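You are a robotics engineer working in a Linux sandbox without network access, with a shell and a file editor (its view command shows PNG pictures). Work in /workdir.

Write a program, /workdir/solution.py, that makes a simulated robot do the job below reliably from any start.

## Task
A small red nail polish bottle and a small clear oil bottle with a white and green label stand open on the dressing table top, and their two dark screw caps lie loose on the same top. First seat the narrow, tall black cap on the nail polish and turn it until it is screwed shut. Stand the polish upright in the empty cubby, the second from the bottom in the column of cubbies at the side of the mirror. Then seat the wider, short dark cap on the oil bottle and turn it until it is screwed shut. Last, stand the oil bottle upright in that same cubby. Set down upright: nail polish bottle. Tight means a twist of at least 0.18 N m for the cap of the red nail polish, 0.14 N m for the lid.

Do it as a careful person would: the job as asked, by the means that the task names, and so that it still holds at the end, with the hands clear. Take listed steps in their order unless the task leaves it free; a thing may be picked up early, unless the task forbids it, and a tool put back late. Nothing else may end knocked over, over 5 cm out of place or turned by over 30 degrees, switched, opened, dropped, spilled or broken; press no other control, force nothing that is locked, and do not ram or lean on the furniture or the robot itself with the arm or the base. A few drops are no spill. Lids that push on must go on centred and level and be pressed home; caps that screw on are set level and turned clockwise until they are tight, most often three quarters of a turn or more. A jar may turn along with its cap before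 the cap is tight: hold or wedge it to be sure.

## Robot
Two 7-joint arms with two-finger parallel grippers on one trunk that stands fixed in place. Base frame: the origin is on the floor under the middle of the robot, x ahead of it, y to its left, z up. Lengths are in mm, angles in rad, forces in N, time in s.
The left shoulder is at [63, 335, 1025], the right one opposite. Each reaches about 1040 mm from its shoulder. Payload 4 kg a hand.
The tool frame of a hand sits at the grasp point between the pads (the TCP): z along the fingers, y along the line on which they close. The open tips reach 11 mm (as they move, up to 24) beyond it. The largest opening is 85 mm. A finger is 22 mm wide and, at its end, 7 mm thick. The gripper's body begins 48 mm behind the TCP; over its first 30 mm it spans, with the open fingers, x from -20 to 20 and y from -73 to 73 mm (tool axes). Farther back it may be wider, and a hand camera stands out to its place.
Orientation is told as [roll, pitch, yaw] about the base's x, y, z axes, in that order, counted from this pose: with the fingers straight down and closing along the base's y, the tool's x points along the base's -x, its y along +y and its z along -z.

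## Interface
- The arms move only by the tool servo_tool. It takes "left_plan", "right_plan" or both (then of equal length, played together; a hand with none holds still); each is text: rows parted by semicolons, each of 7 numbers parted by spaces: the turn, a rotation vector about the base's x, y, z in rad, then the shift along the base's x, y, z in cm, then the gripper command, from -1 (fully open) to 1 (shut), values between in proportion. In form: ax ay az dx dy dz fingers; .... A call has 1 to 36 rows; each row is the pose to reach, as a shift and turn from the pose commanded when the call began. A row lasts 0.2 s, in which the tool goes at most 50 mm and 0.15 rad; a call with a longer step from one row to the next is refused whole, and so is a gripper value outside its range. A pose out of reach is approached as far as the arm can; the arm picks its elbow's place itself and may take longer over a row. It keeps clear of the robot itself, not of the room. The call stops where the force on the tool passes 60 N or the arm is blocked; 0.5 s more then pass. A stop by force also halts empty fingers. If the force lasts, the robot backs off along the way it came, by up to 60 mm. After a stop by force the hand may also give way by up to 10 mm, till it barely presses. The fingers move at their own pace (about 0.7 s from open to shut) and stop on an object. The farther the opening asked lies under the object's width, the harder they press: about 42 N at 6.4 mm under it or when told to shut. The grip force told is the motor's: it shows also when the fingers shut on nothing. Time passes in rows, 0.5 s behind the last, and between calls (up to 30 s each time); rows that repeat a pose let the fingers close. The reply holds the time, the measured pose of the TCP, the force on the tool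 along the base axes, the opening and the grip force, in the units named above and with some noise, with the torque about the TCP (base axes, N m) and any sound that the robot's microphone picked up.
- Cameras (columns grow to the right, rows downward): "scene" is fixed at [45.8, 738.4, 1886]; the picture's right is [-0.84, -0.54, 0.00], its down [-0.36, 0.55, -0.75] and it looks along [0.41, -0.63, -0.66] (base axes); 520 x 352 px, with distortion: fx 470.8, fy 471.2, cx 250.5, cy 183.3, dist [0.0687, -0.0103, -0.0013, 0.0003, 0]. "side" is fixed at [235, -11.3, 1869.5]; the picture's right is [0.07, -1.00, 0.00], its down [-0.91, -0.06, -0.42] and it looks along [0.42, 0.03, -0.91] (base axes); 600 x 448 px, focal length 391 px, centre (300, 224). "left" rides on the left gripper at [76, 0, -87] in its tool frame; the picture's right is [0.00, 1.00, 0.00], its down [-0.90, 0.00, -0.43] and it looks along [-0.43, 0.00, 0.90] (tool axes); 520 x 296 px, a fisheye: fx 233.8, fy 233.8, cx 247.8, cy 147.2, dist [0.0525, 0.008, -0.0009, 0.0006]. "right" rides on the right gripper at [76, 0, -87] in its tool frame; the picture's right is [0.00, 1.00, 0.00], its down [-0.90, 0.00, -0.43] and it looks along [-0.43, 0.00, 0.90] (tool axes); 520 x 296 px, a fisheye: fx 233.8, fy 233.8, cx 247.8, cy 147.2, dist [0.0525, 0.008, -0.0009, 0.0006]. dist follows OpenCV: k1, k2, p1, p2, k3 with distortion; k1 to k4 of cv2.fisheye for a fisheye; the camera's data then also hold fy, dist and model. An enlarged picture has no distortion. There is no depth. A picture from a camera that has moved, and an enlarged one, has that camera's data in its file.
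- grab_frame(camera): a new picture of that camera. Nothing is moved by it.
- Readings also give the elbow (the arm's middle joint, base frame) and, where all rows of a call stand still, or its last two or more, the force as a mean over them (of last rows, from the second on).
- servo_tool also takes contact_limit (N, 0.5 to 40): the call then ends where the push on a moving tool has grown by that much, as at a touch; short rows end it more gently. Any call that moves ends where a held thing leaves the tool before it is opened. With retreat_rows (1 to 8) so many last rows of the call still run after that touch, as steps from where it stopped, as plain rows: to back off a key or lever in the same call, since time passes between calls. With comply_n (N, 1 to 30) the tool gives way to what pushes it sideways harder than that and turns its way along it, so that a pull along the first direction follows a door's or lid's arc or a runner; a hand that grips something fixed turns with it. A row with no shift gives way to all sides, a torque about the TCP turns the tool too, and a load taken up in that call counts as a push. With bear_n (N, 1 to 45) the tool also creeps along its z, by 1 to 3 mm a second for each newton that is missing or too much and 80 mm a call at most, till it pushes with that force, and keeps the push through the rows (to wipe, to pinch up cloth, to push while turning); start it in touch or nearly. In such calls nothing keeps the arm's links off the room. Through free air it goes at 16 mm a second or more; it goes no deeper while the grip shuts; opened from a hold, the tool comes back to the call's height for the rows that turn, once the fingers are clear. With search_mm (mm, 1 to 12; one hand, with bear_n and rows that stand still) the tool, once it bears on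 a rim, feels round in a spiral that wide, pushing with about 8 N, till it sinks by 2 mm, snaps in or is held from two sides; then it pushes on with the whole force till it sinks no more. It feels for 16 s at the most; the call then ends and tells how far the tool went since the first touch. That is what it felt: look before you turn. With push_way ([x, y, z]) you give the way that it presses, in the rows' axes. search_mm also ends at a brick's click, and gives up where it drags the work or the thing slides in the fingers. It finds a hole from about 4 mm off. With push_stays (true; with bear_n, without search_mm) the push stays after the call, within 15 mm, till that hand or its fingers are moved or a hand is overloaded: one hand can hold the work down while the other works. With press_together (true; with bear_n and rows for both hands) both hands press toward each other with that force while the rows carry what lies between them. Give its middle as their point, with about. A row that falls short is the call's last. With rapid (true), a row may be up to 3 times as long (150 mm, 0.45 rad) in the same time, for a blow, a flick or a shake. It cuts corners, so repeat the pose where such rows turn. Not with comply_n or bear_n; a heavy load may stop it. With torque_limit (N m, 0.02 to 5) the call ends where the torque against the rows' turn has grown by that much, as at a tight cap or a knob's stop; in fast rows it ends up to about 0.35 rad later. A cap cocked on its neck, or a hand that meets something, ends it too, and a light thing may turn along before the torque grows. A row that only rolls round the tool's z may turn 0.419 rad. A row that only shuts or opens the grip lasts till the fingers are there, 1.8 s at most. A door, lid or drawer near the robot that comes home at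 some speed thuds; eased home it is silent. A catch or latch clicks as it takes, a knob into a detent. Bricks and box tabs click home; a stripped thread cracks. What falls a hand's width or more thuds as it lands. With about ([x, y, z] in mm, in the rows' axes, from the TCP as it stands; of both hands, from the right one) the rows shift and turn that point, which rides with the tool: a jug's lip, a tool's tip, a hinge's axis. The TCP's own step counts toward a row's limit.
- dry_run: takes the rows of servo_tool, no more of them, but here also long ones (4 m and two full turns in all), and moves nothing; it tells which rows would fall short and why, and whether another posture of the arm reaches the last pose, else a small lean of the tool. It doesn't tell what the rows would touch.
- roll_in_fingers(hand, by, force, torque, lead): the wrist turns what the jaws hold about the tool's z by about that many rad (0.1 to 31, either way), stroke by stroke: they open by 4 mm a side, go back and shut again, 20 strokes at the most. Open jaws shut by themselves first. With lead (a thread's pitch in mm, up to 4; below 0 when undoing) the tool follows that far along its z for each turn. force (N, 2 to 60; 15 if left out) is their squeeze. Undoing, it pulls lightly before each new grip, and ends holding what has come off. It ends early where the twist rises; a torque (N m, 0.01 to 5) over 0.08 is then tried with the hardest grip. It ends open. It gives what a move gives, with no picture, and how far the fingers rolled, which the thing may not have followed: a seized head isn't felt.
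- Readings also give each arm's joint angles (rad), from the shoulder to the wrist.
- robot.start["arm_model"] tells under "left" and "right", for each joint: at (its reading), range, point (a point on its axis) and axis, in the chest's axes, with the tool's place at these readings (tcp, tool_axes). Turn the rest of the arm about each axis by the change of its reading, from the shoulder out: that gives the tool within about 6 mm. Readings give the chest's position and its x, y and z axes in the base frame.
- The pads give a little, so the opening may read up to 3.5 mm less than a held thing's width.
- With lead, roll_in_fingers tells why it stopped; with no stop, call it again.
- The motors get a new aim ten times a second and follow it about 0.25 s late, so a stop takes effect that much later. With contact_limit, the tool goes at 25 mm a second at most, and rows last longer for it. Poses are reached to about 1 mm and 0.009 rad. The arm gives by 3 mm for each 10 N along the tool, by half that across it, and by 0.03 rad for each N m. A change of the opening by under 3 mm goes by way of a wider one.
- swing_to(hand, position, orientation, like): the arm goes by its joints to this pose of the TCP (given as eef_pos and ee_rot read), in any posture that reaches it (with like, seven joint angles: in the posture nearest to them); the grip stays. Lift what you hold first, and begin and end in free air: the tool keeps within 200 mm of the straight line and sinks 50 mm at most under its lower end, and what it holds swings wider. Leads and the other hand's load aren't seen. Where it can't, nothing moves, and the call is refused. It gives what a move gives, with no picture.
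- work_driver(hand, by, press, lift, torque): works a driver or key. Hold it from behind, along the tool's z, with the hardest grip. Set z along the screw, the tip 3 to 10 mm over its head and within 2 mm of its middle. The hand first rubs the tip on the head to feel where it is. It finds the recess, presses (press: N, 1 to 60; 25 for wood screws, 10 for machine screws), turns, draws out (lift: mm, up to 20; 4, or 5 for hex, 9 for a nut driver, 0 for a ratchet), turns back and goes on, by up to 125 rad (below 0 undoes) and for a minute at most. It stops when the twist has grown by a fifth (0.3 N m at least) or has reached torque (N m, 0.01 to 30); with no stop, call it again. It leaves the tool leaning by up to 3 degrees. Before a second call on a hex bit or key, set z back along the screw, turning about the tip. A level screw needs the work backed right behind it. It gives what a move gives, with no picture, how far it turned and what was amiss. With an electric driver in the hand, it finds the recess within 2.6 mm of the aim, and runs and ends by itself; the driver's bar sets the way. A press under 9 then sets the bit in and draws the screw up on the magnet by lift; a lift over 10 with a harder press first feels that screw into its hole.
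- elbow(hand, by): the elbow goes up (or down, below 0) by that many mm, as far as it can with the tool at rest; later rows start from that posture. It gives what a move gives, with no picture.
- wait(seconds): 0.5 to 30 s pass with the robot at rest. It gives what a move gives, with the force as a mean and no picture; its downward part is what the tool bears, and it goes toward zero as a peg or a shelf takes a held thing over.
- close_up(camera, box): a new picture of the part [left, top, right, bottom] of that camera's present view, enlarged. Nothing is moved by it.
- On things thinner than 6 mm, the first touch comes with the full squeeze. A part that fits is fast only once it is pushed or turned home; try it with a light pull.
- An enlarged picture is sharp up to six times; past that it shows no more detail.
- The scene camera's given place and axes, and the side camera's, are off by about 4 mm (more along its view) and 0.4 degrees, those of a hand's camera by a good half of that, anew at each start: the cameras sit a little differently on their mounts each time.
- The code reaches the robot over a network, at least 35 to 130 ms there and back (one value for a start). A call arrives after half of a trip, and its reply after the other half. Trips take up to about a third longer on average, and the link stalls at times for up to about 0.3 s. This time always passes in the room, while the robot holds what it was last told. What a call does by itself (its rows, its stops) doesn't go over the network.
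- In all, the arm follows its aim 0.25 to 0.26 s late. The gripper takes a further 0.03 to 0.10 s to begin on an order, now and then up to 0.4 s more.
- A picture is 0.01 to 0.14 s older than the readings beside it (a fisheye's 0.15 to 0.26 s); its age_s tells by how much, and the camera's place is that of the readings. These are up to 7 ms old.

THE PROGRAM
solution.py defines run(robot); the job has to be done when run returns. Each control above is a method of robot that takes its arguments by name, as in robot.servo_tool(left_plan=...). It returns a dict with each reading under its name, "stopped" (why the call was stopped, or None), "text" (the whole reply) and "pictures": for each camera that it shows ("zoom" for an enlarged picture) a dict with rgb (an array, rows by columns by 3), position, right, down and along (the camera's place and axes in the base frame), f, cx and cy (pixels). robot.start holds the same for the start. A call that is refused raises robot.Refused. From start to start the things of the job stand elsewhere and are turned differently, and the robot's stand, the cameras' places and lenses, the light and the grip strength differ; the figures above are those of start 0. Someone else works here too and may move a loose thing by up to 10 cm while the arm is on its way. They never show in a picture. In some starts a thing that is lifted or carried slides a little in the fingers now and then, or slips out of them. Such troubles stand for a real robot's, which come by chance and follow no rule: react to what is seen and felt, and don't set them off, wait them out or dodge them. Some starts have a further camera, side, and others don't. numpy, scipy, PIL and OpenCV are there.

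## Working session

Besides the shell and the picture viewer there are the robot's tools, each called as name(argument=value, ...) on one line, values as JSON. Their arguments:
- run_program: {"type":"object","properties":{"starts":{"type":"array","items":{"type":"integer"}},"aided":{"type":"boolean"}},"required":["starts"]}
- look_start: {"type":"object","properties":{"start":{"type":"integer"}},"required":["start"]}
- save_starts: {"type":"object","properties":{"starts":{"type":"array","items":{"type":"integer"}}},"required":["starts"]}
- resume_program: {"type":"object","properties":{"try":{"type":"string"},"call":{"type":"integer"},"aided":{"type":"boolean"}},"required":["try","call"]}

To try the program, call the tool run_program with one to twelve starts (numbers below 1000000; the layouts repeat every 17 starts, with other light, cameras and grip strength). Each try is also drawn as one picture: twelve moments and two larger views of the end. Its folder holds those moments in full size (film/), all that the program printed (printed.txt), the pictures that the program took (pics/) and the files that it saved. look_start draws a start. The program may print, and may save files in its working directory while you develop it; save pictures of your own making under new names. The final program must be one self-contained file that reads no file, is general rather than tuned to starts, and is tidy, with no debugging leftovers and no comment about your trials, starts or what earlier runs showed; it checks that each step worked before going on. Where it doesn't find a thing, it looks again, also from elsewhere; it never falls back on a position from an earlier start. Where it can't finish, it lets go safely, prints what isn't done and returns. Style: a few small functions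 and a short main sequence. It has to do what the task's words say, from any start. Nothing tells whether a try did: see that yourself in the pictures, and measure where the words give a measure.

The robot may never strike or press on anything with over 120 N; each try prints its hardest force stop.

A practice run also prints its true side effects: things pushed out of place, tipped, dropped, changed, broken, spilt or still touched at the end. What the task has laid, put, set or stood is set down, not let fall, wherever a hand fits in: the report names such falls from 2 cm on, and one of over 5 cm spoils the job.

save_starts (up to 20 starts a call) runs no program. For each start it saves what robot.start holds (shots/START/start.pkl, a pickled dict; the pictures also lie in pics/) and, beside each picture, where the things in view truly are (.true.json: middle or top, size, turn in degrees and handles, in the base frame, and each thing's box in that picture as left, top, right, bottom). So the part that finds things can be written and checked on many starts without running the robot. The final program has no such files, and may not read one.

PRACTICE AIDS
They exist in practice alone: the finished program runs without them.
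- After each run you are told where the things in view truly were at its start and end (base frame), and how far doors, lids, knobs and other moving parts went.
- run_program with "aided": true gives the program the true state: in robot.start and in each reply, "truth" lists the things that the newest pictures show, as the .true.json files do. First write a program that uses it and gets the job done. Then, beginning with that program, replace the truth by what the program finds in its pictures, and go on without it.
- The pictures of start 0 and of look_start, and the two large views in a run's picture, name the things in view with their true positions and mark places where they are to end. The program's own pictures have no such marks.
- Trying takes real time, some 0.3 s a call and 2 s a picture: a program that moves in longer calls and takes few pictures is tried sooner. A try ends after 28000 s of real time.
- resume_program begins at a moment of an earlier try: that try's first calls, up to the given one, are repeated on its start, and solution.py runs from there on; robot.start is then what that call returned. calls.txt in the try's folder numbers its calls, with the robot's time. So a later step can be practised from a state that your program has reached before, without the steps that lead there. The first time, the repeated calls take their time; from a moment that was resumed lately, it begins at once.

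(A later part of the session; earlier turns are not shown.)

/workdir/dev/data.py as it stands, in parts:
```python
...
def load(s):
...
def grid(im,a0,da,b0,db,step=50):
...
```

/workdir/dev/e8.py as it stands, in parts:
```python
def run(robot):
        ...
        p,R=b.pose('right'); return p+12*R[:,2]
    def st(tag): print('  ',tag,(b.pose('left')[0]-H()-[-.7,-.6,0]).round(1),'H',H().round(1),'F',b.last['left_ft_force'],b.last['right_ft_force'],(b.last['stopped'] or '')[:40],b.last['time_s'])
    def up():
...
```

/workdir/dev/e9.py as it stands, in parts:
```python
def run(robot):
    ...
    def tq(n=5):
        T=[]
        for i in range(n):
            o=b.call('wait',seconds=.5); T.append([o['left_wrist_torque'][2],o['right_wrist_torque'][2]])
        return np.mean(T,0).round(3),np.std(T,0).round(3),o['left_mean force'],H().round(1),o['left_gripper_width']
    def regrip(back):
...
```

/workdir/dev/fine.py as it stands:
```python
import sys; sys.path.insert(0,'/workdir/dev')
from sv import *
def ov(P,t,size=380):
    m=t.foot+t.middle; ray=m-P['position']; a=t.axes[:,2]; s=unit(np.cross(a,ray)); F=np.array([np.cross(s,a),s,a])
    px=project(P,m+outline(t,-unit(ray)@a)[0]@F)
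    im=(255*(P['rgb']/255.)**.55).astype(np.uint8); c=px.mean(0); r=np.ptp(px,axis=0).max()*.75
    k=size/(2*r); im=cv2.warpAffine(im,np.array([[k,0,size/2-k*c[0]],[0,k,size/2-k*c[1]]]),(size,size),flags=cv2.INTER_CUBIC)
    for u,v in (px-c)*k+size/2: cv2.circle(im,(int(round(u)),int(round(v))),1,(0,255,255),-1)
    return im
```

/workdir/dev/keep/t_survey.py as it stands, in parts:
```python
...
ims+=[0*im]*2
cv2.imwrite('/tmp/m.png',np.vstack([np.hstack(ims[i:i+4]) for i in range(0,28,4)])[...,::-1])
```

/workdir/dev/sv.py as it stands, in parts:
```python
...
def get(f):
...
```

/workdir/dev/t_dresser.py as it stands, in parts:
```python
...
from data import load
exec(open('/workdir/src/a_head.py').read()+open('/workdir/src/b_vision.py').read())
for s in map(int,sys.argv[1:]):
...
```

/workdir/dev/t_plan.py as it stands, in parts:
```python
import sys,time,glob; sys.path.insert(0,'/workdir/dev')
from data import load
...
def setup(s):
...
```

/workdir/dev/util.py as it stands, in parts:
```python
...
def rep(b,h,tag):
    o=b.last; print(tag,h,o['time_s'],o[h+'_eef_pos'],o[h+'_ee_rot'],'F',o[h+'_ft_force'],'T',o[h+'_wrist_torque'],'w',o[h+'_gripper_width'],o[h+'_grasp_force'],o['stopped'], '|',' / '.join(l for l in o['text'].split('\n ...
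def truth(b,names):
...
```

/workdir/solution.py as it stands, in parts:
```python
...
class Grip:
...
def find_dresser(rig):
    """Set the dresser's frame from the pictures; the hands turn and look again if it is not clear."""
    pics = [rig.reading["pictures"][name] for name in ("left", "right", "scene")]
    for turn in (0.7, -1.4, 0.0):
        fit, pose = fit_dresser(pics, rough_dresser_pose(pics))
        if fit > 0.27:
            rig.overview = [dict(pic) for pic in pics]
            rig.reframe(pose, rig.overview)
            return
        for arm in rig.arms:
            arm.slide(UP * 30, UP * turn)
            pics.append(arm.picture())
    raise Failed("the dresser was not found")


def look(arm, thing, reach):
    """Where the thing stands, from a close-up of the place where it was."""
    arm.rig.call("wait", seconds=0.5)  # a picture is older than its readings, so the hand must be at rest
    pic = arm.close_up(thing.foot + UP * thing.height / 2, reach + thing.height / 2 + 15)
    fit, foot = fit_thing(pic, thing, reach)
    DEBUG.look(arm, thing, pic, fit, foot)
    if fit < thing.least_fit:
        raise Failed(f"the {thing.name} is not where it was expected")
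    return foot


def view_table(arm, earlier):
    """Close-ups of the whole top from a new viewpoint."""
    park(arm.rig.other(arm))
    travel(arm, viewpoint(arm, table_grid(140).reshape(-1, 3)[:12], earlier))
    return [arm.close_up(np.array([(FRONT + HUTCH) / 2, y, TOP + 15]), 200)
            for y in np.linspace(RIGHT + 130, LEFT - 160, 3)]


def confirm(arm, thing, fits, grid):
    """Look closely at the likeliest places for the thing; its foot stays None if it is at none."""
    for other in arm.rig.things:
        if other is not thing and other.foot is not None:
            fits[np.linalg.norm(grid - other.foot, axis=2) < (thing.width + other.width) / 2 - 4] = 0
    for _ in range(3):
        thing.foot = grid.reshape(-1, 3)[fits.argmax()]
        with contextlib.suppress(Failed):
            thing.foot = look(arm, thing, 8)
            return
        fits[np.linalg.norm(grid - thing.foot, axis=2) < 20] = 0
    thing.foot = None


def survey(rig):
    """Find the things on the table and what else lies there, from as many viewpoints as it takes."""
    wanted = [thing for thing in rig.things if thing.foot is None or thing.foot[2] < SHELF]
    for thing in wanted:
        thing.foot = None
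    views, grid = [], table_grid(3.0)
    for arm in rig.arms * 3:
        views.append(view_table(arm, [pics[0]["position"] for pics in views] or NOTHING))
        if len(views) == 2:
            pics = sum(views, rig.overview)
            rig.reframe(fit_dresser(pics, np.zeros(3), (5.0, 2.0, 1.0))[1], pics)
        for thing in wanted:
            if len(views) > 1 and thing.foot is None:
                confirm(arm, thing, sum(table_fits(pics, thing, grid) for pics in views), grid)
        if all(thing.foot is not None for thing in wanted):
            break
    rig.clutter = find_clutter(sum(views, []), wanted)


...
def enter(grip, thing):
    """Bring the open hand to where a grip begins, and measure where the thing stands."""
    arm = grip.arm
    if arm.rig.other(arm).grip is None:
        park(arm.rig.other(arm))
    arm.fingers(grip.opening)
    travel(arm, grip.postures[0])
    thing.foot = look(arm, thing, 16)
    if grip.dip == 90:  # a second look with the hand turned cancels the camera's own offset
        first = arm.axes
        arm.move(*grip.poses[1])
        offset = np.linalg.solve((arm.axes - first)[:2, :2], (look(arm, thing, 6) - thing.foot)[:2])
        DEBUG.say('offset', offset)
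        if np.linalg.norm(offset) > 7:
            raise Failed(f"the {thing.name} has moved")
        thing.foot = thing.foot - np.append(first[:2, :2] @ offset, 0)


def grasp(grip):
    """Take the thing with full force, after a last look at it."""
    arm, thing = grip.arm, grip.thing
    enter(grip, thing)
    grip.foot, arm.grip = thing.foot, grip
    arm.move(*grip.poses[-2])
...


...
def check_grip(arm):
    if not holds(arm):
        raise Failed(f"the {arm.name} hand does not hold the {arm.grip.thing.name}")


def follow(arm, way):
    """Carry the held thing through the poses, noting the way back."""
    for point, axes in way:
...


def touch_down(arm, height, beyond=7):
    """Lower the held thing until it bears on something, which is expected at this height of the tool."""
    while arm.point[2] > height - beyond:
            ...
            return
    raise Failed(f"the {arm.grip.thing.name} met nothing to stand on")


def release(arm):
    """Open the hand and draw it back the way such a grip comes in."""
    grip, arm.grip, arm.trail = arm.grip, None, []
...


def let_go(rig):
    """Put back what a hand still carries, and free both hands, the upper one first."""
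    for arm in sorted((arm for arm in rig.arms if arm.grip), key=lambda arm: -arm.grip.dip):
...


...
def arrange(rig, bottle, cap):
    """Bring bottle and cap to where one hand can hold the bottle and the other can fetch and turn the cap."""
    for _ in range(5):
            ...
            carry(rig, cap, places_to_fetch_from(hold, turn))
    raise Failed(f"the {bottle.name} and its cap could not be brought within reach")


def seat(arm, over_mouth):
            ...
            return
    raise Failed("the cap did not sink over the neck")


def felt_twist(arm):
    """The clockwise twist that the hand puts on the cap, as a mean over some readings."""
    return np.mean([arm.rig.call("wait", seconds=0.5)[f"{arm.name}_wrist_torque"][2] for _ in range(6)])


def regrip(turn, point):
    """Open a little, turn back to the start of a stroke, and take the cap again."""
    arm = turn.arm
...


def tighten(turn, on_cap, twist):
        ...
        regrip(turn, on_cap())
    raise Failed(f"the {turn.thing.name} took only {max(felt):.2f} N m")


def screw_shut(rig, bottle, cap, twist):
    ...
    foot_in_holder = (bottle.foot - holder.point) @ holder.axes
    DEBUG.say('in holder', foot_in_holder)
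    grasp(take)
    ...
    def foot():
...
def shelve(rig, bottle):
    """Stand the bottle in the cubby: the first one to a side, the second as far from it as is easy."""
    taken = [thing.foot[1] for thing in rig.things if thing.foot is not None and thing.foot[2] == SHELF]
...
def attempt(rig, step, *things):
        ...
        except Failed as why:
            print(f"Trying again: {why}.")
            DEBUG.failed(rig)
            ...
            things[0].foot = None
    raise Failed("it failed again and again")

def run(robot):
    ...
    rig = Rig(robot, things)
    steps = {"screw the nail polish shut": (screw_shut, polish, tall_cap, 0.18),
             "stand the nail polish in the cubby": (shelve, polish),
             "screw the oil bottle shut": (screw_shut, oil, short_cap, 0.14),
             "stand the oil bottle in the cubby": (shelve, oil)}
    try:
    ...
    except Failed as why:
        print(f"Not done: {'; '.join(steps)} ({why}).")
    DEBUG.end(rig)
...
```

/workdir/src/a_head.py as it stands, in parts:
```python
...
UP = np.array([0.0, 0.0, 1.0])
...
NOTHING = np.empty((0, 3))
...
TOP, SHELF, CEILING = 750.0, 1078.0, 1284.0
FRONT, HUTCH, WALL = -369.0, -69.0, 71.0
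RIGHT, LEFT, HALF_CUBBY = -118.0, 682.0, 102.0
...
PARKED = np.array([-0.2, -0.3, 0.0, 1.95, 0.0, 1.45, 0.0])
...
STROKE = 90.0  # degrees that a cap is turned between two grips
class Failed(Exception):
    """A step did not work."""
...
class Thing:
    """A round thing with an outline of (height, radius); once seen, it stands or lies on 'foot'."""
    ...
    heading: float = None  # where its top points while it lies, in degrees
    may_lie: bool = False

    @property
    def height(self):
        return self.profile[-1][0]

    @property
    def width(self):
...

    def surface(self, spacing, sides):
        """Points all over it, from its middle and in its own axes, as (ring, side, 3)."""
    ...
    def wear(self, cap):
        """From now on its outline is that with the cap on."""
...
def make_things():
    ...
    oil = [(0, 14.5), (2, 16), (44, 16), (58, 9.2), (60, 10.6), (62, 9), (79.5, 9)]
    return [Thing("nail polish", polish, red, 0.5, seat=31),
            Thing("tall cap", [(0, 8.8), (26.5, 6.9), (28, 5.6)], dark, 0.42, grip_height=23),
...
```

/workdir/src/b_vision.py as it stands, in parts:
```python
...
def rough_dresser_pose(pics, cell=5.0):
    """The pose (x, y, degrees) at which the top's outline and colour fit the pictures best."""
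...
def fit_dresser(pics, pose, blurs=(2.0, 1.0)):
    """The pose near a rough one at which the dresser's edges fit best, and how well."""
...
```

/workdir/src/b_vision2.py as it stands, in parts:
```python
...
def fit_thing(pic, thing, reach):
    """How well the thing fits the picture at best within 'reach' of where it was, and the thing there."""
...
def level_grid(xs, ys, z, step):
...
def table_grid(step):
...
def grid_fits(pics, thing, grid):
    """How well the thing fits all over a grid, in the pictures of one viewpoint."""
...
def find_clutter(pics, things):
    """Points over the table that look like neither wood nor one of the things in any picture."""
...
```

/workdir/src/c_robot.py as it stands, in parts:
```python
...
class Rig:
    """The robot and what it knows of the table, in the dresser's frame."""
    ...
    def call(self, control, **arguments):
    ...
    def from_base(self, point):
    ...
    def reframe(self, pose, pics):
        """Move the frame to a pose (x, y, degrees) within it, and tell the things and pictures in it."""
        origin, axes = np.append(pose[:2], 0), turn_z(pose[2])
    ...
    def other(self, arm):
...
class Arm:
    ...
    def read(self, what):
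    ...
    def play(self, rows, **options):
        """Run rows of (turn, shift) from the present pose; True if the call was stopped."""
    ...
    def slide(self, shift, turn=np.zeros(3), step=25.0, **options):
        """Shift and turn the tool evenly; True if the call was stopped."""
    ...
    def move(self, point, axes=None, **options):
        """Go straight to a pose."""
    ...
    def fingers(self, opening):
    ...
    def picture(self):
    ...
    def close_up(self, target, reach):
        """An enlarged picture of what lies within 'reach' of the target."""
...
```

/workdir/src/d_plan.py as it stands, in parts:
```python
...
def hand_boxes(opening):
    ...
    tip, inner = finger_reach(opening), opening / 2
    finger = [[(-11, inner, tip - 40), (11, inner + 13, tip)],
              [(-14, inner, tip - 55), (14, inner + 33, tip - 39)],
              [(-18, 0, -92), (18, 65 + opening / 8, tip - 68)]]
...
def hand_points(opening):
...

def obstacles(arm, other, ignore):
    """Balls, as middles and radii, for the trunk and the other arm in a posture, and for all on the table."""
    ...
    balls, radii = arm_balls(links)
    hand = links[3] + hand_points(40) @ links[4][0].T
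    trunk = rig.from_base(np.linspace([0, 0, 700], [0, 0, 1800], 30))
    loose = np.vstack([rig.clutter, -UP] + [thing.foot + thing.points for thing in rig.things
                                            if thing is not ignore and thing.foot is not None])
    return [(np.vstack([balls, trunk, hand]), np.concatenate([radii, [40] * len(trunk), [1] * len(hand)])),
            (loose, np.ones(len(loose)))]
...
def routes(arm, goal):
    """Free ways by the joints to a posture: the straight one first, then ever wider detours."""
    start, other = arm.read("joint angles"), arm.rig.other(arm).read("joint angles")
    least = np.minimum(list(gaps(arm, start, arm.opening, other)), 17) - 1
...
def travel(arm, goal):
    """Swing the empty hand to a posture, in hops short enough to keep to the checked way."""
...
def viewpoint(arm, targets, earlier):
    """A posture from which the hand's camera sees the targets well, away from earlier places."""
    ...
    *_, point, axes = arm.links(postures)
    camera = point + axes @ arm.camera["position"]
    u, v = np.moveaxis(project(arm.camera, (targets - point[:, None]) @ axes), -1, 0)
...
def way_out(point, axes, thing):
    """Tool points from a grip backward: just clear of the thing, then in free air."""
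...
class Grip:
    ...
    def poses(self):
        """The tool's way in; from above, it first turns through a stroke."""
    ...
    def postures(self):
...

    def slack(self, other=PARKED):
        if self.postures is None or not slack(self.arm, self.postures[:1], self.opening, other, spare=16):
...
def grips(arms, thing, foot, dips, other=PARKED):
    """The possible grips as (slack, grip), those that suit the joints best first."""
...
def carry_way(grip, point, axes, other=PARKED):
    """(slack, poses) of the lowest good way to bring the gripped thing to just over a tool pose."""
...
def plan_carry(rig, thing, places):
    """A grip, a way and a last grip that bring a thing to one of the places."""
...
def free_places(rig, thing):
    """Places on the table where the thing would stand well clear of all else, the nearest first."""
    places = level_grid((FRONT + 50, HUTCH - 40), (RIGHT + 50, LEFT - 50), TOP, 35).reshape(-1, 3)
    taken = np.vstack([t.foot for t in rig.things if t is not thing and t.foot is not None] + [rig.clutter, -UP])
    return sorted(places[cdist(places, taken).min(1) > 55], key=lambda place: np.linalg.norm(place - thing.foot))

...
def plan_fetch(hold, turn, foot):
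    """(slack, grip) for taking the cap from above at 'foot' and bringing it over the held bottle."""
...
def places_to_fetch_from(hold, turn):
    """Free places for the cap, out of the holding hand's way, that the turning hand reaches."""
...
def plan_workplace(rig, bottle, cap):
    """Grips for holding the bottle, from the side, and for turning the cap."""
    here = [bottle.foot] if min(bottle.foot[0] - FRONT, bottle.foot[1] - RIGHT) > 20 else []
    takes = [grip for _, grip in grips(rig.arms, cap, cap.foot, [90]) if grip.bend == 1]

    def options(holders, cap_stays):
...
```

```bash
cd /workdir && python3 - <<'E'
s=open('src/d_plan.py').read()
s=s.replace('''    finger = [[(-11, inner, tip - 40), (11, inner + 13, tip)],
''','''    finger = [[(-11, inner, tip - 18), (11, inner + 9, tip)],
              [(-11, inner, tip - 40), (11, inner + 13, tip - 18)],
''').replace('hand_points(40)','hand_points(30)')
open('src/d_plan.py','w').write(s)
s=open('src/a_head.py').read()
s=s.replace("    may_lie: bool = False\n","    lost_at: np.ndarray = None  # where a hand lost it, so that it may have fallen over\n").replace('polish, red, 0.5','polish, red, 0.45')
s=s.replace('''    def surface(self''','''    @property
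    def shelved(self):
        return self.foot is not None and self.foot[2] == SHELF

    def surface(self''')
open('src/a_head.py','w').write(s)
E
cat > src/e_work.py <<'E'


# ---------------------------------------------------------------- looking

def find_dresser(rig):
    """Set the dresser's frame from the pictures; the hands turn and look again if it is not clear."""
    pics = [rig.reading["pictures"][name] for name in ("left", "right", "scene")]
    for turn in (0.7, -1.4, 0.0):
        fit, pose = fit_dresser(pics, rough_dresser_pose(pics))
        if fit > 0.27:
            rig.overview = [dict(pic) for pic in pics]
            rig.reframe(pose, rig.overview)
            return
        for arm in rig.arms:
            arm.slide(UP * 30, UP * turn)
            pics.append(arm.picture())
    raise Failed("the dresser was not found")


def look(arm, thing, reach):
    """Find the thing in a close-up of the place where it was, and tell how far off that place it is."""
    arm.rig.call("wait", seconds=0.5)  # a picture is older than its readings, so the hand must be at rest
    pic = arm.close_up(thing.foot + thing.middle, reach + thing.height / 2 + 15)
    fit, seen = fit_thing(pic, thing, reach)
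    DEBUG.look(arm, thing, pic, fit, seen)
    if fit < thing.least_fit:
        raise Failed(f"the {thing.name} is not where it was expected")
    shift, thing.foot, thing.heading = seen.foot - thing.foot, seen.foot, seen.heading
    return shift


def view_table(arm, earlier):
    """Close-ups of the whole top from a new viewpoint."""
    park(arm.rig.other(arm))
    travel(arm, viewpoint(arm, table_grid(140).reshape(-1, 3)[:12], earlier))
    return [arm.close_up(np.array([(FRONT + HUTCH) / 2, y, TOP + 15]), 200)
            for y in np.linspace(RIGHT + 130, LEFT - 160, 3)]


def confirm(arm, thing, views, grid):
    """Look closely at the likeliest places for the thing; its foot stays None if it is at none."""
    headings = [None] if thing.lost_at is None else [None, *range(0, 360, 15)]
    fits = np.array([np.mean([grid_fits(pics, replace(thing, heading=heading), grid) for pics in views], axis=0)
                     for heading in headings])
    if thing.lost_at is not None:
        fits[1:] -= 0.03 + np.linalg.norm((grid - thing.lost_at)[..., :2], axis=2) / 2500
    fits[:, KDTree(loose_points(arm.rig, thing)).query(grid + UP * 10)[0] < 8] = 0
    for _ in range(3):
        pose, row, column = np.unravel_index(fits.argmax(), fits.shape)
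        thing.heading, thing.foot = headings[pose], grid[row, column]
        DEBUG.say('likely', thing.name, thing.heading, thing.foot, fits.max(), fits[0].max())
        with contextlib.suppress(Failed):
            look(arm, thing, 8)
            return
        fits[:, np.linalg.norm(grid - thing.foot, axis=2) < 20] = 0
    thing.foot = None


def survey(rig):
    """Find the things on the table and what else lies there, from as many viewpoints as it takes."""
    wanted = [thing for thing in rig.things if not thing.shelved]
    for thing in wanted:
        thing.foot = None
    views = []
    for arm in rig.arms * 3:
        views.append(view_table(arm, [pics[0]["position"] for pics in views] or NOTHING))
        if len(views) == 2:
            pics = sum(views, rig.overview)
            rig.reframe(fit_dresser(pics, np.zeros(3), (5.0, 2.0, 1.0))[1], pics)
        for thing in wanted:
            if len(views) > 1 and thing.foot is None:
                confirm(arm, thing, views, table_grid(3.0))
        if all(thing.foot is not None for thing in wanted):
            rig.clutter = find_clutter(sum(views, []), wanted)
            return
    raise Failed(f"the {next(thing.name for thing in wanted if thing.foot is None)} was not found")


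def search_cubby(rig, bottle):
    """Look into the cubby for the bottle; its foot stays None unless it stands there."""
    bottle.foot, middle = None, np.array([HUTCH + 30, 0, SHELF])
    for _, grip in itertools.islice(grips(rig.arms, bottle, middle, [25]), 0, 6, 2):
        approach(grip)
        views = [[grip.arm.close_up(middle + UP * 40, 130)]]
        confirm(grip.arm, bottle, views, level_grid((HUTCH, WALL - 20), (-HALF_CUBBY, HALF_CUBBY), SHELF, 3.0))
        if bottle.shelved and not bottle.lies:
            return
        bottle.foot = None


# ---------------------------------------------------------------- handling

def park(arm):
    travel(arm, PARKED)


def approach(grip):
    """Bring the open hand to where a grip begins."""
    arm = grip.arm
    if arm.rig.other(arm).grip is None:
        park(arm.rig.other(arm))
    arm.fingers(grip.opening)
    travel(arm, grip.postures[0])


def measure(grip, thing):
    """Measure where the thing is, from where a grip begins."""
    arm, first = grip.arm, grip.arm.axes
    look(arm, thing, 16)
    if grip.dip == 90:  # a second look with the hand turned cancels the camera's own offset
        arm.move(*grip.poses[1])
        offset = np.linalg.solve((arm.axes - first)[:2, :2], look(arm, thing, 8)[:2])
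        DEBUG.say('offset', offset)
        if np.linalg.norm(offset) > 7:
            raise Failed(f"the {thing.name} has moved")
        thing.foot = thing.foot - np.append(arm.axes[:2, :2] @ offset, 0)


def grasp(grip):
    """Take the thing with full force, after a last look at it."""
    arm, thing = grip.arm, grip.thing
    approach(grip)
    measure(grip, thing)
    grip.aim()
    arm.grip = grip
    arm.move(*grip.poses[-2])
    if np.linalg.norm(look(arm, thing, 10)) > 7:
        raise Failed(f"the {thing.name} has moved")
    if grip.dip != 90:
        grip.aim()
    arm.move(grip.point, grip.axes, step=10, contact_limit=6)
    arm.fingers(0)
    check_grip(arm)
    thing.foot = grip.foot - arm.axes[:, 1] * ((grip.foot - arm.point) @ arm.axes[:, 1]) * [1, 1, 0]


def holds(arm):
    return arm.opening == 0 and -6 < arm.read("gripper_width") - arm.grip.thing.width < 2.5


def check_grip(arm):
    if not holds(arm):
        raise Failed(f"the {arm.name} hand does not hold the {arm.grip.thing.name}")


def follow(arm, way):
    """Carry the held thing through the poses, noting the way back."""
    for point, axes in way:
        arm.trail.append((arm.point, arm.axes))
        arm.move(point, axes)
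        check_grip(arm)


def touch_down(arm, height, beyond=7):
    """Lower the held thing until it bears on something, which is expected at this height of the tool."""
    while arm.point[2] > height - beyond:
        before = arm.point[2]
        stopped = arm.slide(-UP * min(24, before - height + beyond + 1), step=0.7, contact_limit=2)
        check_grip(arm)
        DEBUG.say('touch', stopped, arm.point[2] - height)
        if stopped and (arm.point[2] < height + 2 or before - arm.point[2] < 1.5):
            return
    raise Failed(f"the {arm.grip.thing.name} met nothing to stand on")


def release(arm):
    """Open the hand and draw it back the way such a grip comes in."""
    grip, arm.grip, arm.trail = arm.grip, None, []
    arm.fingers(grip.opening)
    for point in way_out(arm.point, arm.axes, grip.thing):
        arm.slide(point - arm.point, step=15)


def let_go(rig):
    """Put back what a hand still carries, and free both hands, the upper one first."""
    for arm in sorted((arm for arm in rig.arms if arm.grip), key=lambda arm: -arm.grip.dip):
        with contextlib.suppress(Failed):
            if holds(arm) and arm.trail:
                (point, axes), *rest = arm.trail
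                follow(arm, [*rest[::-1], (point + UP * 15, axes)])
                touch_down(arm, point[2])
        if not holds(arm):
            arm.grip.thing.lost_at = arm.point
        release(arm)


def carry(rig, thing, places):
    """Set the thing down upright on one of the places, and see that it stands there."""
    take, way, put = plan_carry(rig, thing, places)
    DEBUG.say('carry', thing.name, take, put)
    grasp(take)
    follow(take.arm, carry_way(take, put.point, put.axes)[1] or way)
    touch_down(take.arm, put.point[2])
    thing.foot, thing.heading, thing.lost_at = put.foot, None, put.foot
    release(take.arm)
    look(take.arm, thing, 14)
    thing.lost_at = None


# ---------------------------------------------------------------- screwing a cap on

def arrange(rig, bottle, cap):
    """Bring bottle and cap to where one hand can hold the bottle and the other can fetch and turn the cap."""
    for _ in range(5):
        hold, turn = plan_workplace(rig, bottle, cap)
        if hold.foot is not bottle.foot:
            carry(rig, bottle, [hold.foot])
            continue
        room, take = plan_fetch(hold, turn, cap.foot) if cap in rig.things else (1, None)
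        if room > 0.25:
            return hold, turn, take
        carry(rig, cap, places_to_fetch_from(hold, turn))
    raise Failed(f"the {bottle.name} and its cap could not be brought within reach")


def seat(take, axes, mouth):
    """Fetch the cap, lower it on the neck and feel round till it has sunk over it; mouth() is the neck's top."""
    arm = take.arm
    grasp(take)
    reach = axes @ arm.axes.T @ (take.thing.foot - arm.point)
    DEBUG.say('in hand', reach)
    follow(arm, carry_way(take, mouth() - reach, axes, arm.rig.other(arm).read("joint angles"))[1] or [])
    rim = (mouth() - reach)[2]
    for radius in (2.5, 3.5, 5.0):
        arm.move(np.append((mouth() - reach)[:2], rim + 9), step=10)
        touch_down(arm, rim, beyond=17)
        rim = max(rim, arm.point[2])
        if arm.point[2] > rim - 3.2:
            arm.play([(np.zeros(3), np.zeros(3))] * 3, bear_n=3, search_mm=radius)
            check_grip(arm)
        DEBUG.say('seat', radius, arm.point - mouth() + reach, rim - (mouth() - reach)[2], arm.rig.reading['stopped'])
        if arm.point[2] < rim - 3.2:
            arm.trail = []
            return
    raise Failed("the cap did not sink over the neck")


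def felt_twist(arm):
    """The clockwise twist that the hand puts on the cap, as a mean over some readings."""
    return np.mean([arm.rig.call("wait", seconds=0.5)[f"{arm.name}_wrist_torque"][2] for _ in range(6)])


def regrip(turn, mouth):
    """Open a little, turn back to the start of a stroke, and take the cap again."""
    arm, arm.grip = turn.arm, turn
    arm.fingers(turn.thing.width + 10)
    arm.move(np.append(mouth()[:2], turn.point[2] + 1), turn.poses[0][1])
    arm.fingers(0)
    check_grip(arm)


def tighten(turn, mouth, twist):
    """Turn the seated cap clockwise till it takes well over the twist."""
    arm, felt = turn.arm, []
    for _ in range(8):
        regrip(turn, mouth)
        stopped = arm.slide(np.zeros(3), -UP * np.radians(STROKE), bear_n=3, torque_limit=0.08)
        DEBUG.say('stroke', stopped, (arm.point - mouth())[:2], arm.point[2] - turn.point[2], arm.read('wrist_torque'), arm.read('gripper_width'))
        if stopped:
            break
    for _ in range(3):
        regrip(turn, mouth)
        for _ in range(10):
            arm.slide(np.zeros(3), -UP * np.clip(1.6 * twist - max(felt[-1:] or [0]), 0.06, 0.15))
            felt.append(felt_twist(arm))
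            DEBUG.say('twist', felt[-1], arm.read('ft_force'), arm.read('grasp_force'))
            if felt[-1] > 1.4 * twist:
                return
        if np.mean(sorted(felt)[-3:]) > 1.15 * twist:
            return
    raise Failed(f"the {turn.thing.name} took only {max(felt):.2f} N m")


def screw_shut(rig, bottle, cap, twist):
    """One hand holds the bottle; the other seats the cap, unless it is on already, and turns it."""
    hold, turn, take = arrange(rig, bottle, cap)
    DEBUG.say('plan', hold, turn, take)
    holder = hold.arm
    grasp(hold)
    turn.foot = bottle.foot + UP * bottle.seat
    approach(turn)
    measure(turn, bottle)
    mouth_in_holder = (bottle.foot + UP * bottle.height - holder.point) @ holder.axes
    DEBUG.say('in holder', (bottle.foot - holder.point) @ holder.axes)

    def mouth():
        return holder.point + holder.axes @ mouth_in_holder

    if take:
        seat(take, turn.poses[0][1], mouth)
        bottle.wear(cap)
        rig.things.remove(cap)
    tighten(turn, mouth, twist)
    let_go(rig)


def shelve(rig, bottle):
    """Stand the bottle in the cubby: the first one to a side, the second as far from it as is easy."""
    taken = [thing.foot[1] for thing in rig.things if thing.shelved]
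    sides = np.sign(taken[0]) * np.array([-25, -15, -35, -45]) if taken else (45, 35, -45, -35)
    if not bottle.shelved:
        carry(rig, bottle, [np.array([HUTCH + depth, y, SHELF]) for depth in (52, 42, 32) for y in sides])


def finish(rig, *bottles):
    """See that the bottles still stand in the cubby, and draw the hands back."""
    for bottle in bottles:
        search_cubby(rig, bottle)
        if not bottle.shelved:
            raise Failed(f"the {bottle.name} does not stand in the cubby")
    for arm in rig.arms:
        park(arm)


# ---------------------------------------------------------------- the job

def take_stock(rig, bottle):
    """Look afresh, first in the cubby if the bottle was lost there, and stand up what has fallen over."""
    if bottle.lost_at is not None and bottle.lost_at[2] >= SHELF:
        search_cubby(rig, bottle)
    survey(rig)
    for thing in rig.things:
        if thing.lies:
            carry(rig, thing, free_places(rig, thing))


def attempt(rig, step, bottle, *rest):
    """Do a step; if it goes wrong, let go, take stock and try again."""
    for tries in range(6):
        try:
            if tries or bottle.foot is None:
                take_stock(rig, bottle)
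            return step(rig, bottle, *rest)
        except Failed as why:
            print(f"Trying again: {why}.")
            DEBUG.failed(rig)
            let_go(rig)
    raise Failed("it failed again and again")


def run(robot):
    polish, tall_cap, oil, short_cap = things = make_things()
    rig = Rig(robot, things)
    steps = {"screw the nail polish shut": (screw_shut, polish, tall_cap, 0.18),
             "stand the nail polish in the cubby": (shelve, polish),
             "screw the oil bottle shut": (screw_shut, oil, short_cap, 0.14),
             "stand the oil bottle in the cubby": (shelve, oil),
             "see both bottles stand and clear the hands": (finish, polish, oil)}
    try:
        find_dresser(rig)
        for name in list(steps):
            attempt(rig, *steps[name])
            DEBUG.say('done', name)
            del steps[name]
    except Failed as why:
        print(f"Not done: {'; '.join(steps)} ({why}).")
    DEBUG.end(rig)
E
python3 - <<'E'
s=open('/workdir/src/d_plan.py').read()
s=s.replace('''def obstacles(arm, other, ignore):''','''def loose_points(rig, ignore):
    """Points all over the clutter and the things that have been seen."""
    return np.vstack([rig.clutter, -UP] + [thing.foot + thing.points for thing in rig.things
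                                           if thing is not ignore and thing.foot is not None])


def obstacles(arm, other, ignore):''')
s=s.replace('''    loose = np.vstack([rig.clutter, -UP] + [thing.foot + thing.points for thing in rig.things
                                            if thing is not ignore and thing.foot is not None])
''','''    loose = loose_points(rig, ignore)
''')
s=s.replace('''    taken = np.vstack([t.foot for t in rig.things if t is not thing and t.foot is not None] + [rig.clutter, -UP])
    return sorted(places[cdist(places, taken).min(1) > 55], key=lambda place: np.linalg.norm(place - thing.foot))''','''    return sorted(places[cdist(places, loose_points(rig, thing)).min(1) > 48],
                  key=lambda place: np.linalg.norm(place - thing.foot))''')
s=s.replace('''    def slack(self, other=PARKED):''','''    def aim(self):
        """Go by where the thing was last seen."""
        self.foot = self.thing.foot
        if self.thing.lies:
            self.heading = self.thing.heading

    def slack(self, other=PARKED):''')
s=s.replace('''    takes = [grip for _, grip in grips(rig.arms, cap, cap.foot, [90]) if grip.bend == 1]
''','''    takes = [grip for _, grip in grips(rig.arms, cap, cap.foot, [90]) if grip.bend == 1 and cap in rig.things]
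''')
open('/workdir/src/d_plan.py','w').write(s)
E
cat > dev/debug.py <<'E'


class DEBUG:
    import time, pickle
    rig = None; t0 = time.time(); n = 0; log = open('log.txt', 'w', buffering=1); looks = []; step = 0
    full = open('full.txt', 'w', buffering=1)
    NAMES = {'nail polish': 'nail polish bottle', 'tall cap': 'cap of the red nail polish', 'oil bottle': 'oil dropper bottle', 'short cap': 'lid'}
    @staticmethod
    def f(v):
        if isinstance(v, Grip): return f'<{v.arm.name} {v.foot.round()[:2]} h{v.heading} d{v.dip} b{v.bend}>'
        if isinstance(v, np.ndarray): return str(np.round(v, 2).tolist())
        if isinstance(v, float): return '%.3f' % v
        return str(v)[:260]
    @staticmethod
    def say(*a):
        print('#%d %.0fs r%.0f' % (DEBUG.n, DEBUG.rig.reading['time_s'], DEBUG.time.time() - DEBUG.t0), *map(DEBUG.f, a), file=DEBUG.log)
    @staticmethod
    def look(arm, thing, pic, fit, seen):
        T = [(arm.rig.from_base(t['centre']), t.get('tilt')) for t in arm.rig.reading.get('truth', []) if t['name'] == DEBUG.NAMES[thing.name] and t['centre'][2] < 1250]
        k = len(DEBUG.looks); DEBUG.looks.append(k); foot = seen.foot
        DEBUG.say('look%d' % k, arm.name, thing.name, fit, foot, 'moved', (foot - thing.foot)[:2], *(('err', (foot - T[0][0])[:2], T[0][0][2], T[0][1]) if T else ()), *(('heading', seen.heading) if seen.lies else ()))
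        DEBUG.pickle.dump((pic, thing.__dict__, seen.__dict__, fit, T), open('look%02d.pkl' % k, 'wb'))
    @staticmethod
    def failed(rig):
        import sys, traceback
        e = sys.exc_info(); DEBUG.say('FAILED', e[1], [f.name for f in traceback.extract_tb(e[2])][1:])
    @staticmethod
    def end(rig):
        DEBUG.say('end')
    @staticmethod
    def checkpoint(rig):
        DEBUG.pickle.dump(dict(step=DEBUG.step, things=[t.__dict__ for t in DEBUG.things], kept=[t.name for t in rig.things], start=DEBUG.start,
                               rig={k: getattr(rig, k) for k in ('axes', 'origin', 'clutter', 'overview')}, openings=[a.opening for a in rig.arms],
                               reading={k: v for k, v in rig.reading.items() if k != 'pictures'}), open('ck%03d.pkl' % DEBUG.n, 'wb'))


_call = Rig.call
def _logged(self, control, **k):
    DEBUG.rig = self
    try:
        r = _call(self, control, **k)
    except Failed as e:
        DEBUG.say('   refused:', e); raise
    DEBUG.n += 1
    short = {a: (v.split(';')[-1] + ' x%d' % len(v.split(';')) if isinstance(v, str) and ';' in v else np.round(v, 2).tolist() if isinstance(v, list) else v) for a, v in k.items()}
    print('#%d' % DEBUG.n, control, short, '\n   ', r['text'].replace('\n', ' | ')[:1500], file=DEBUG.full)
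    if r.get('stopped') and control in ('servo_tool', 'swing_to') and not {'contact_limit', 'bear_n'} & set(k): DEBUG.say('   stopped:', r['stopped'])
    if control == 'swing_to':
        a = self.arms[k['hand'] == 'right']; d = abs(a.read('joint angles') - k['like']).max()
        if d > 0.3: DEBUG.say('   swing off', a.name, a.read('joint angles'), np.array(k['like']))
    return r
Rig.call = _logged
_init = Rig.__init__
def _i(self, robot, things):
    DEBUG.things = list(things); DEBUG.start = dict(robot.start); DEBUG.rig = self; _init(self, robot, things)
Rig.__init__ = _i
_attempt, _take_stock = attempt, take_stock
def attempt(rig, *a):
    DEBUG.checkpoint(rig); _attempt(rig, *a); DEBUG.step += 1
def take_stock(rig, *a):
    DEBUG.checkpoint(rig); _take_stock(rig, *a)
E
cat > dev/looks.py <<'E'
import sys; sys.path.insert(0,'/workdir/dev')
from fine import *
d=sys.argv[1]; sel=[int(a) for a in sys.argv[2:]]; ims=[]
for f in sorted(glob.glob(d+'/look*.pkl')):
    k=int(f.split('look')[-1][:-4])
    if sel and k not in sel: continue
    P,old,seen,fit,T=pickle.load(open(f,'rb'))
    im=ov(P,Thing(**seen),250); cv2.putText(im,f'{k} {fit:.2f}',(2,14),0,.5,(255,255,0)); ims.append(im)
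ims+=[0*ims[0]]*(-len(ims)%6)
cv2.imwrite('/tmp/m.png',np.vstack([np.hstack(ims[i:i+6]) for i in range(0,len(ims),6)])[...,::-1])
E
cat > dev/t_lie.py <<'E'
import sys; sys.path.insert(0,'/workdir/dev')
from t_plan import *
R=np.random.default_rng(int(sys.argv[1])); bad=0
for i in range(int(sys.argv[2])):
    s=R.integers(17); rig,things=setup(s); k=R.integers(4); t=things[k]
    if k in (0,2): t.wear(things[k+1]); rig.things.remove(things[k+1])
    if k>1: rig.things.remove(things[0]); rig.things.remove(things[1])
    while True:
        t.foot=np.array([R.uniform(-345,-110),R.uniform(-90,330),TOP]); t.heading=round(R.uniform(0,360))
        if cdist(t.foot+t.points,loose_points(rig,t)).min()>8: break
    t0=time.time(); OUT.clear(); head=f'{s} {t.name} {t.foot.round()[:2]} h{t.heading}'
    try: carry(rig,t,free_places(rig,t)); print(head,OUT[0].split('>')[1],'t%.0f'%(time.time()-t0),flush=True)
    except Failed as e: print(head,'FAILED',len(list(grips(rig.arms,t,t.foot,[115]))),'t%.0f'%(time.time()-t0),flush=True)
E
export OMP_NUM_THREADS=1; (python3 dev/t_lie.py 0 20 & python3 dev/t_lie.py 1 20; wait) 2>&1 | sed 's/  */ /g'
```

```text
8 oil bottle [-122. -29.] h342 FAILED 0 t0
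14 oil bottle [-282. -73.] h6 FAILED 0 t0
2 short cap [-217. 303.] h294 FAILED 0 t0
11 nail polish [-144. -76.] h263 FAILED 0 t0
14 nail polish [-142. 137.] h108 FAILED 0 t0
8 tall cap [-338. -38.] h241 FAILED 0 t0
8 oil bottle [-200. 71.] h359 FAILED 0 t0
4 tall cap [-246. 258.] h147 l[-249 247]h-30d25b1 lift15 s1.0 t0
13 short cap [-184. 183.] h248 l[-179 177]h-30d25b1 lift15 s1.0 t0
10 oil bottle [-339. 226.] h194 l[-319 212]h105d25b1 lift19 s1.0 t0
11 tall cap [-313. 213.] h189 r[-319 212]h0d25b-1 lift15 s1.0 t0
6 tall cap [-231. 284.] h336 FAILED 0 t0
13 tall cap [-160. 37.] h163 l[-144 37]h60d25b1 lift15 s1.0 t0
16 nail polish [-250. -5.] h94 FAILED 0 t0
0 short cap [-279. 114.] h353 FAILED 0 t0
9 tall cap [-211. 45.] h214 l[-214 37]h30d25b1 lift50 s1.0 t0
8 tall cap [-199. -55.] h300 FAILED 0 t0
6 short cap [-289. 278.] h21 FAILED 0 t0
12 short cap [-175. 137.] h100 l[-179 142]h90d25b1 lift15 s1.0 t0
12 nail polish [-117. 127.] h42 FAILED 0 t0
7 oil bottle [-162. 167.] h330 FAILED 0 t0
7 nail polish [-221. 103.] h22 FAILED 0 t0
7 oil bottle [-145. 159.] h94 FAILED 0 t0
11 tall cap [-291. -68.] h146 r[-284 -68]h105d25b1 lift15 s1.0 t0
5 short cap [-225. 125.] h271 r[-214 142]h-45d25b1 lift15 s1.0 t0
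0 nail polish [-152. 197.] h283 FAILED 0 t0
14 nail polish [-156. -10.] h29 FAILED 0 t0
3 short cap [-143. 278.] h170 FAILED 0 t0
16 nail polish [-324. 154.] h108 l[-319 142]h-45d25b1 lift15 s1.0 t0
15 oil bottle [-298. 306.] h131 FAILED 0 t0
10 nail polish [-197. 299.] h159 FAILED 0 t0
8 short cap [-228. 89.] h223 FAILED 0 t0
5 short cap [-122. 103.] h273 FAILED 0 t0
10 tall cap [-343. 181.] h259 l[-319 177]h-30d25b1 lift15 s1.0 t0
6 tall cap [-221. 240.] h149 l[-214 247]h90d25b1 lift15 s1.0 t0
4 oil bottle [-178. 301.] h41 FAILED 0 t0
7 short cap [-279. 0.] h230 l[-284 2]h60d25b-1 lift15 s1.0 t0
14 short cap [-119. -27.] h174 r[-144 -33]h0d25b1 lift15 s1.0 t0
5 short cap [-246. 158.] h9 FAILED 0 t0
8 oil bottle [-129. 257.] h319 FAILED 0 t0
```

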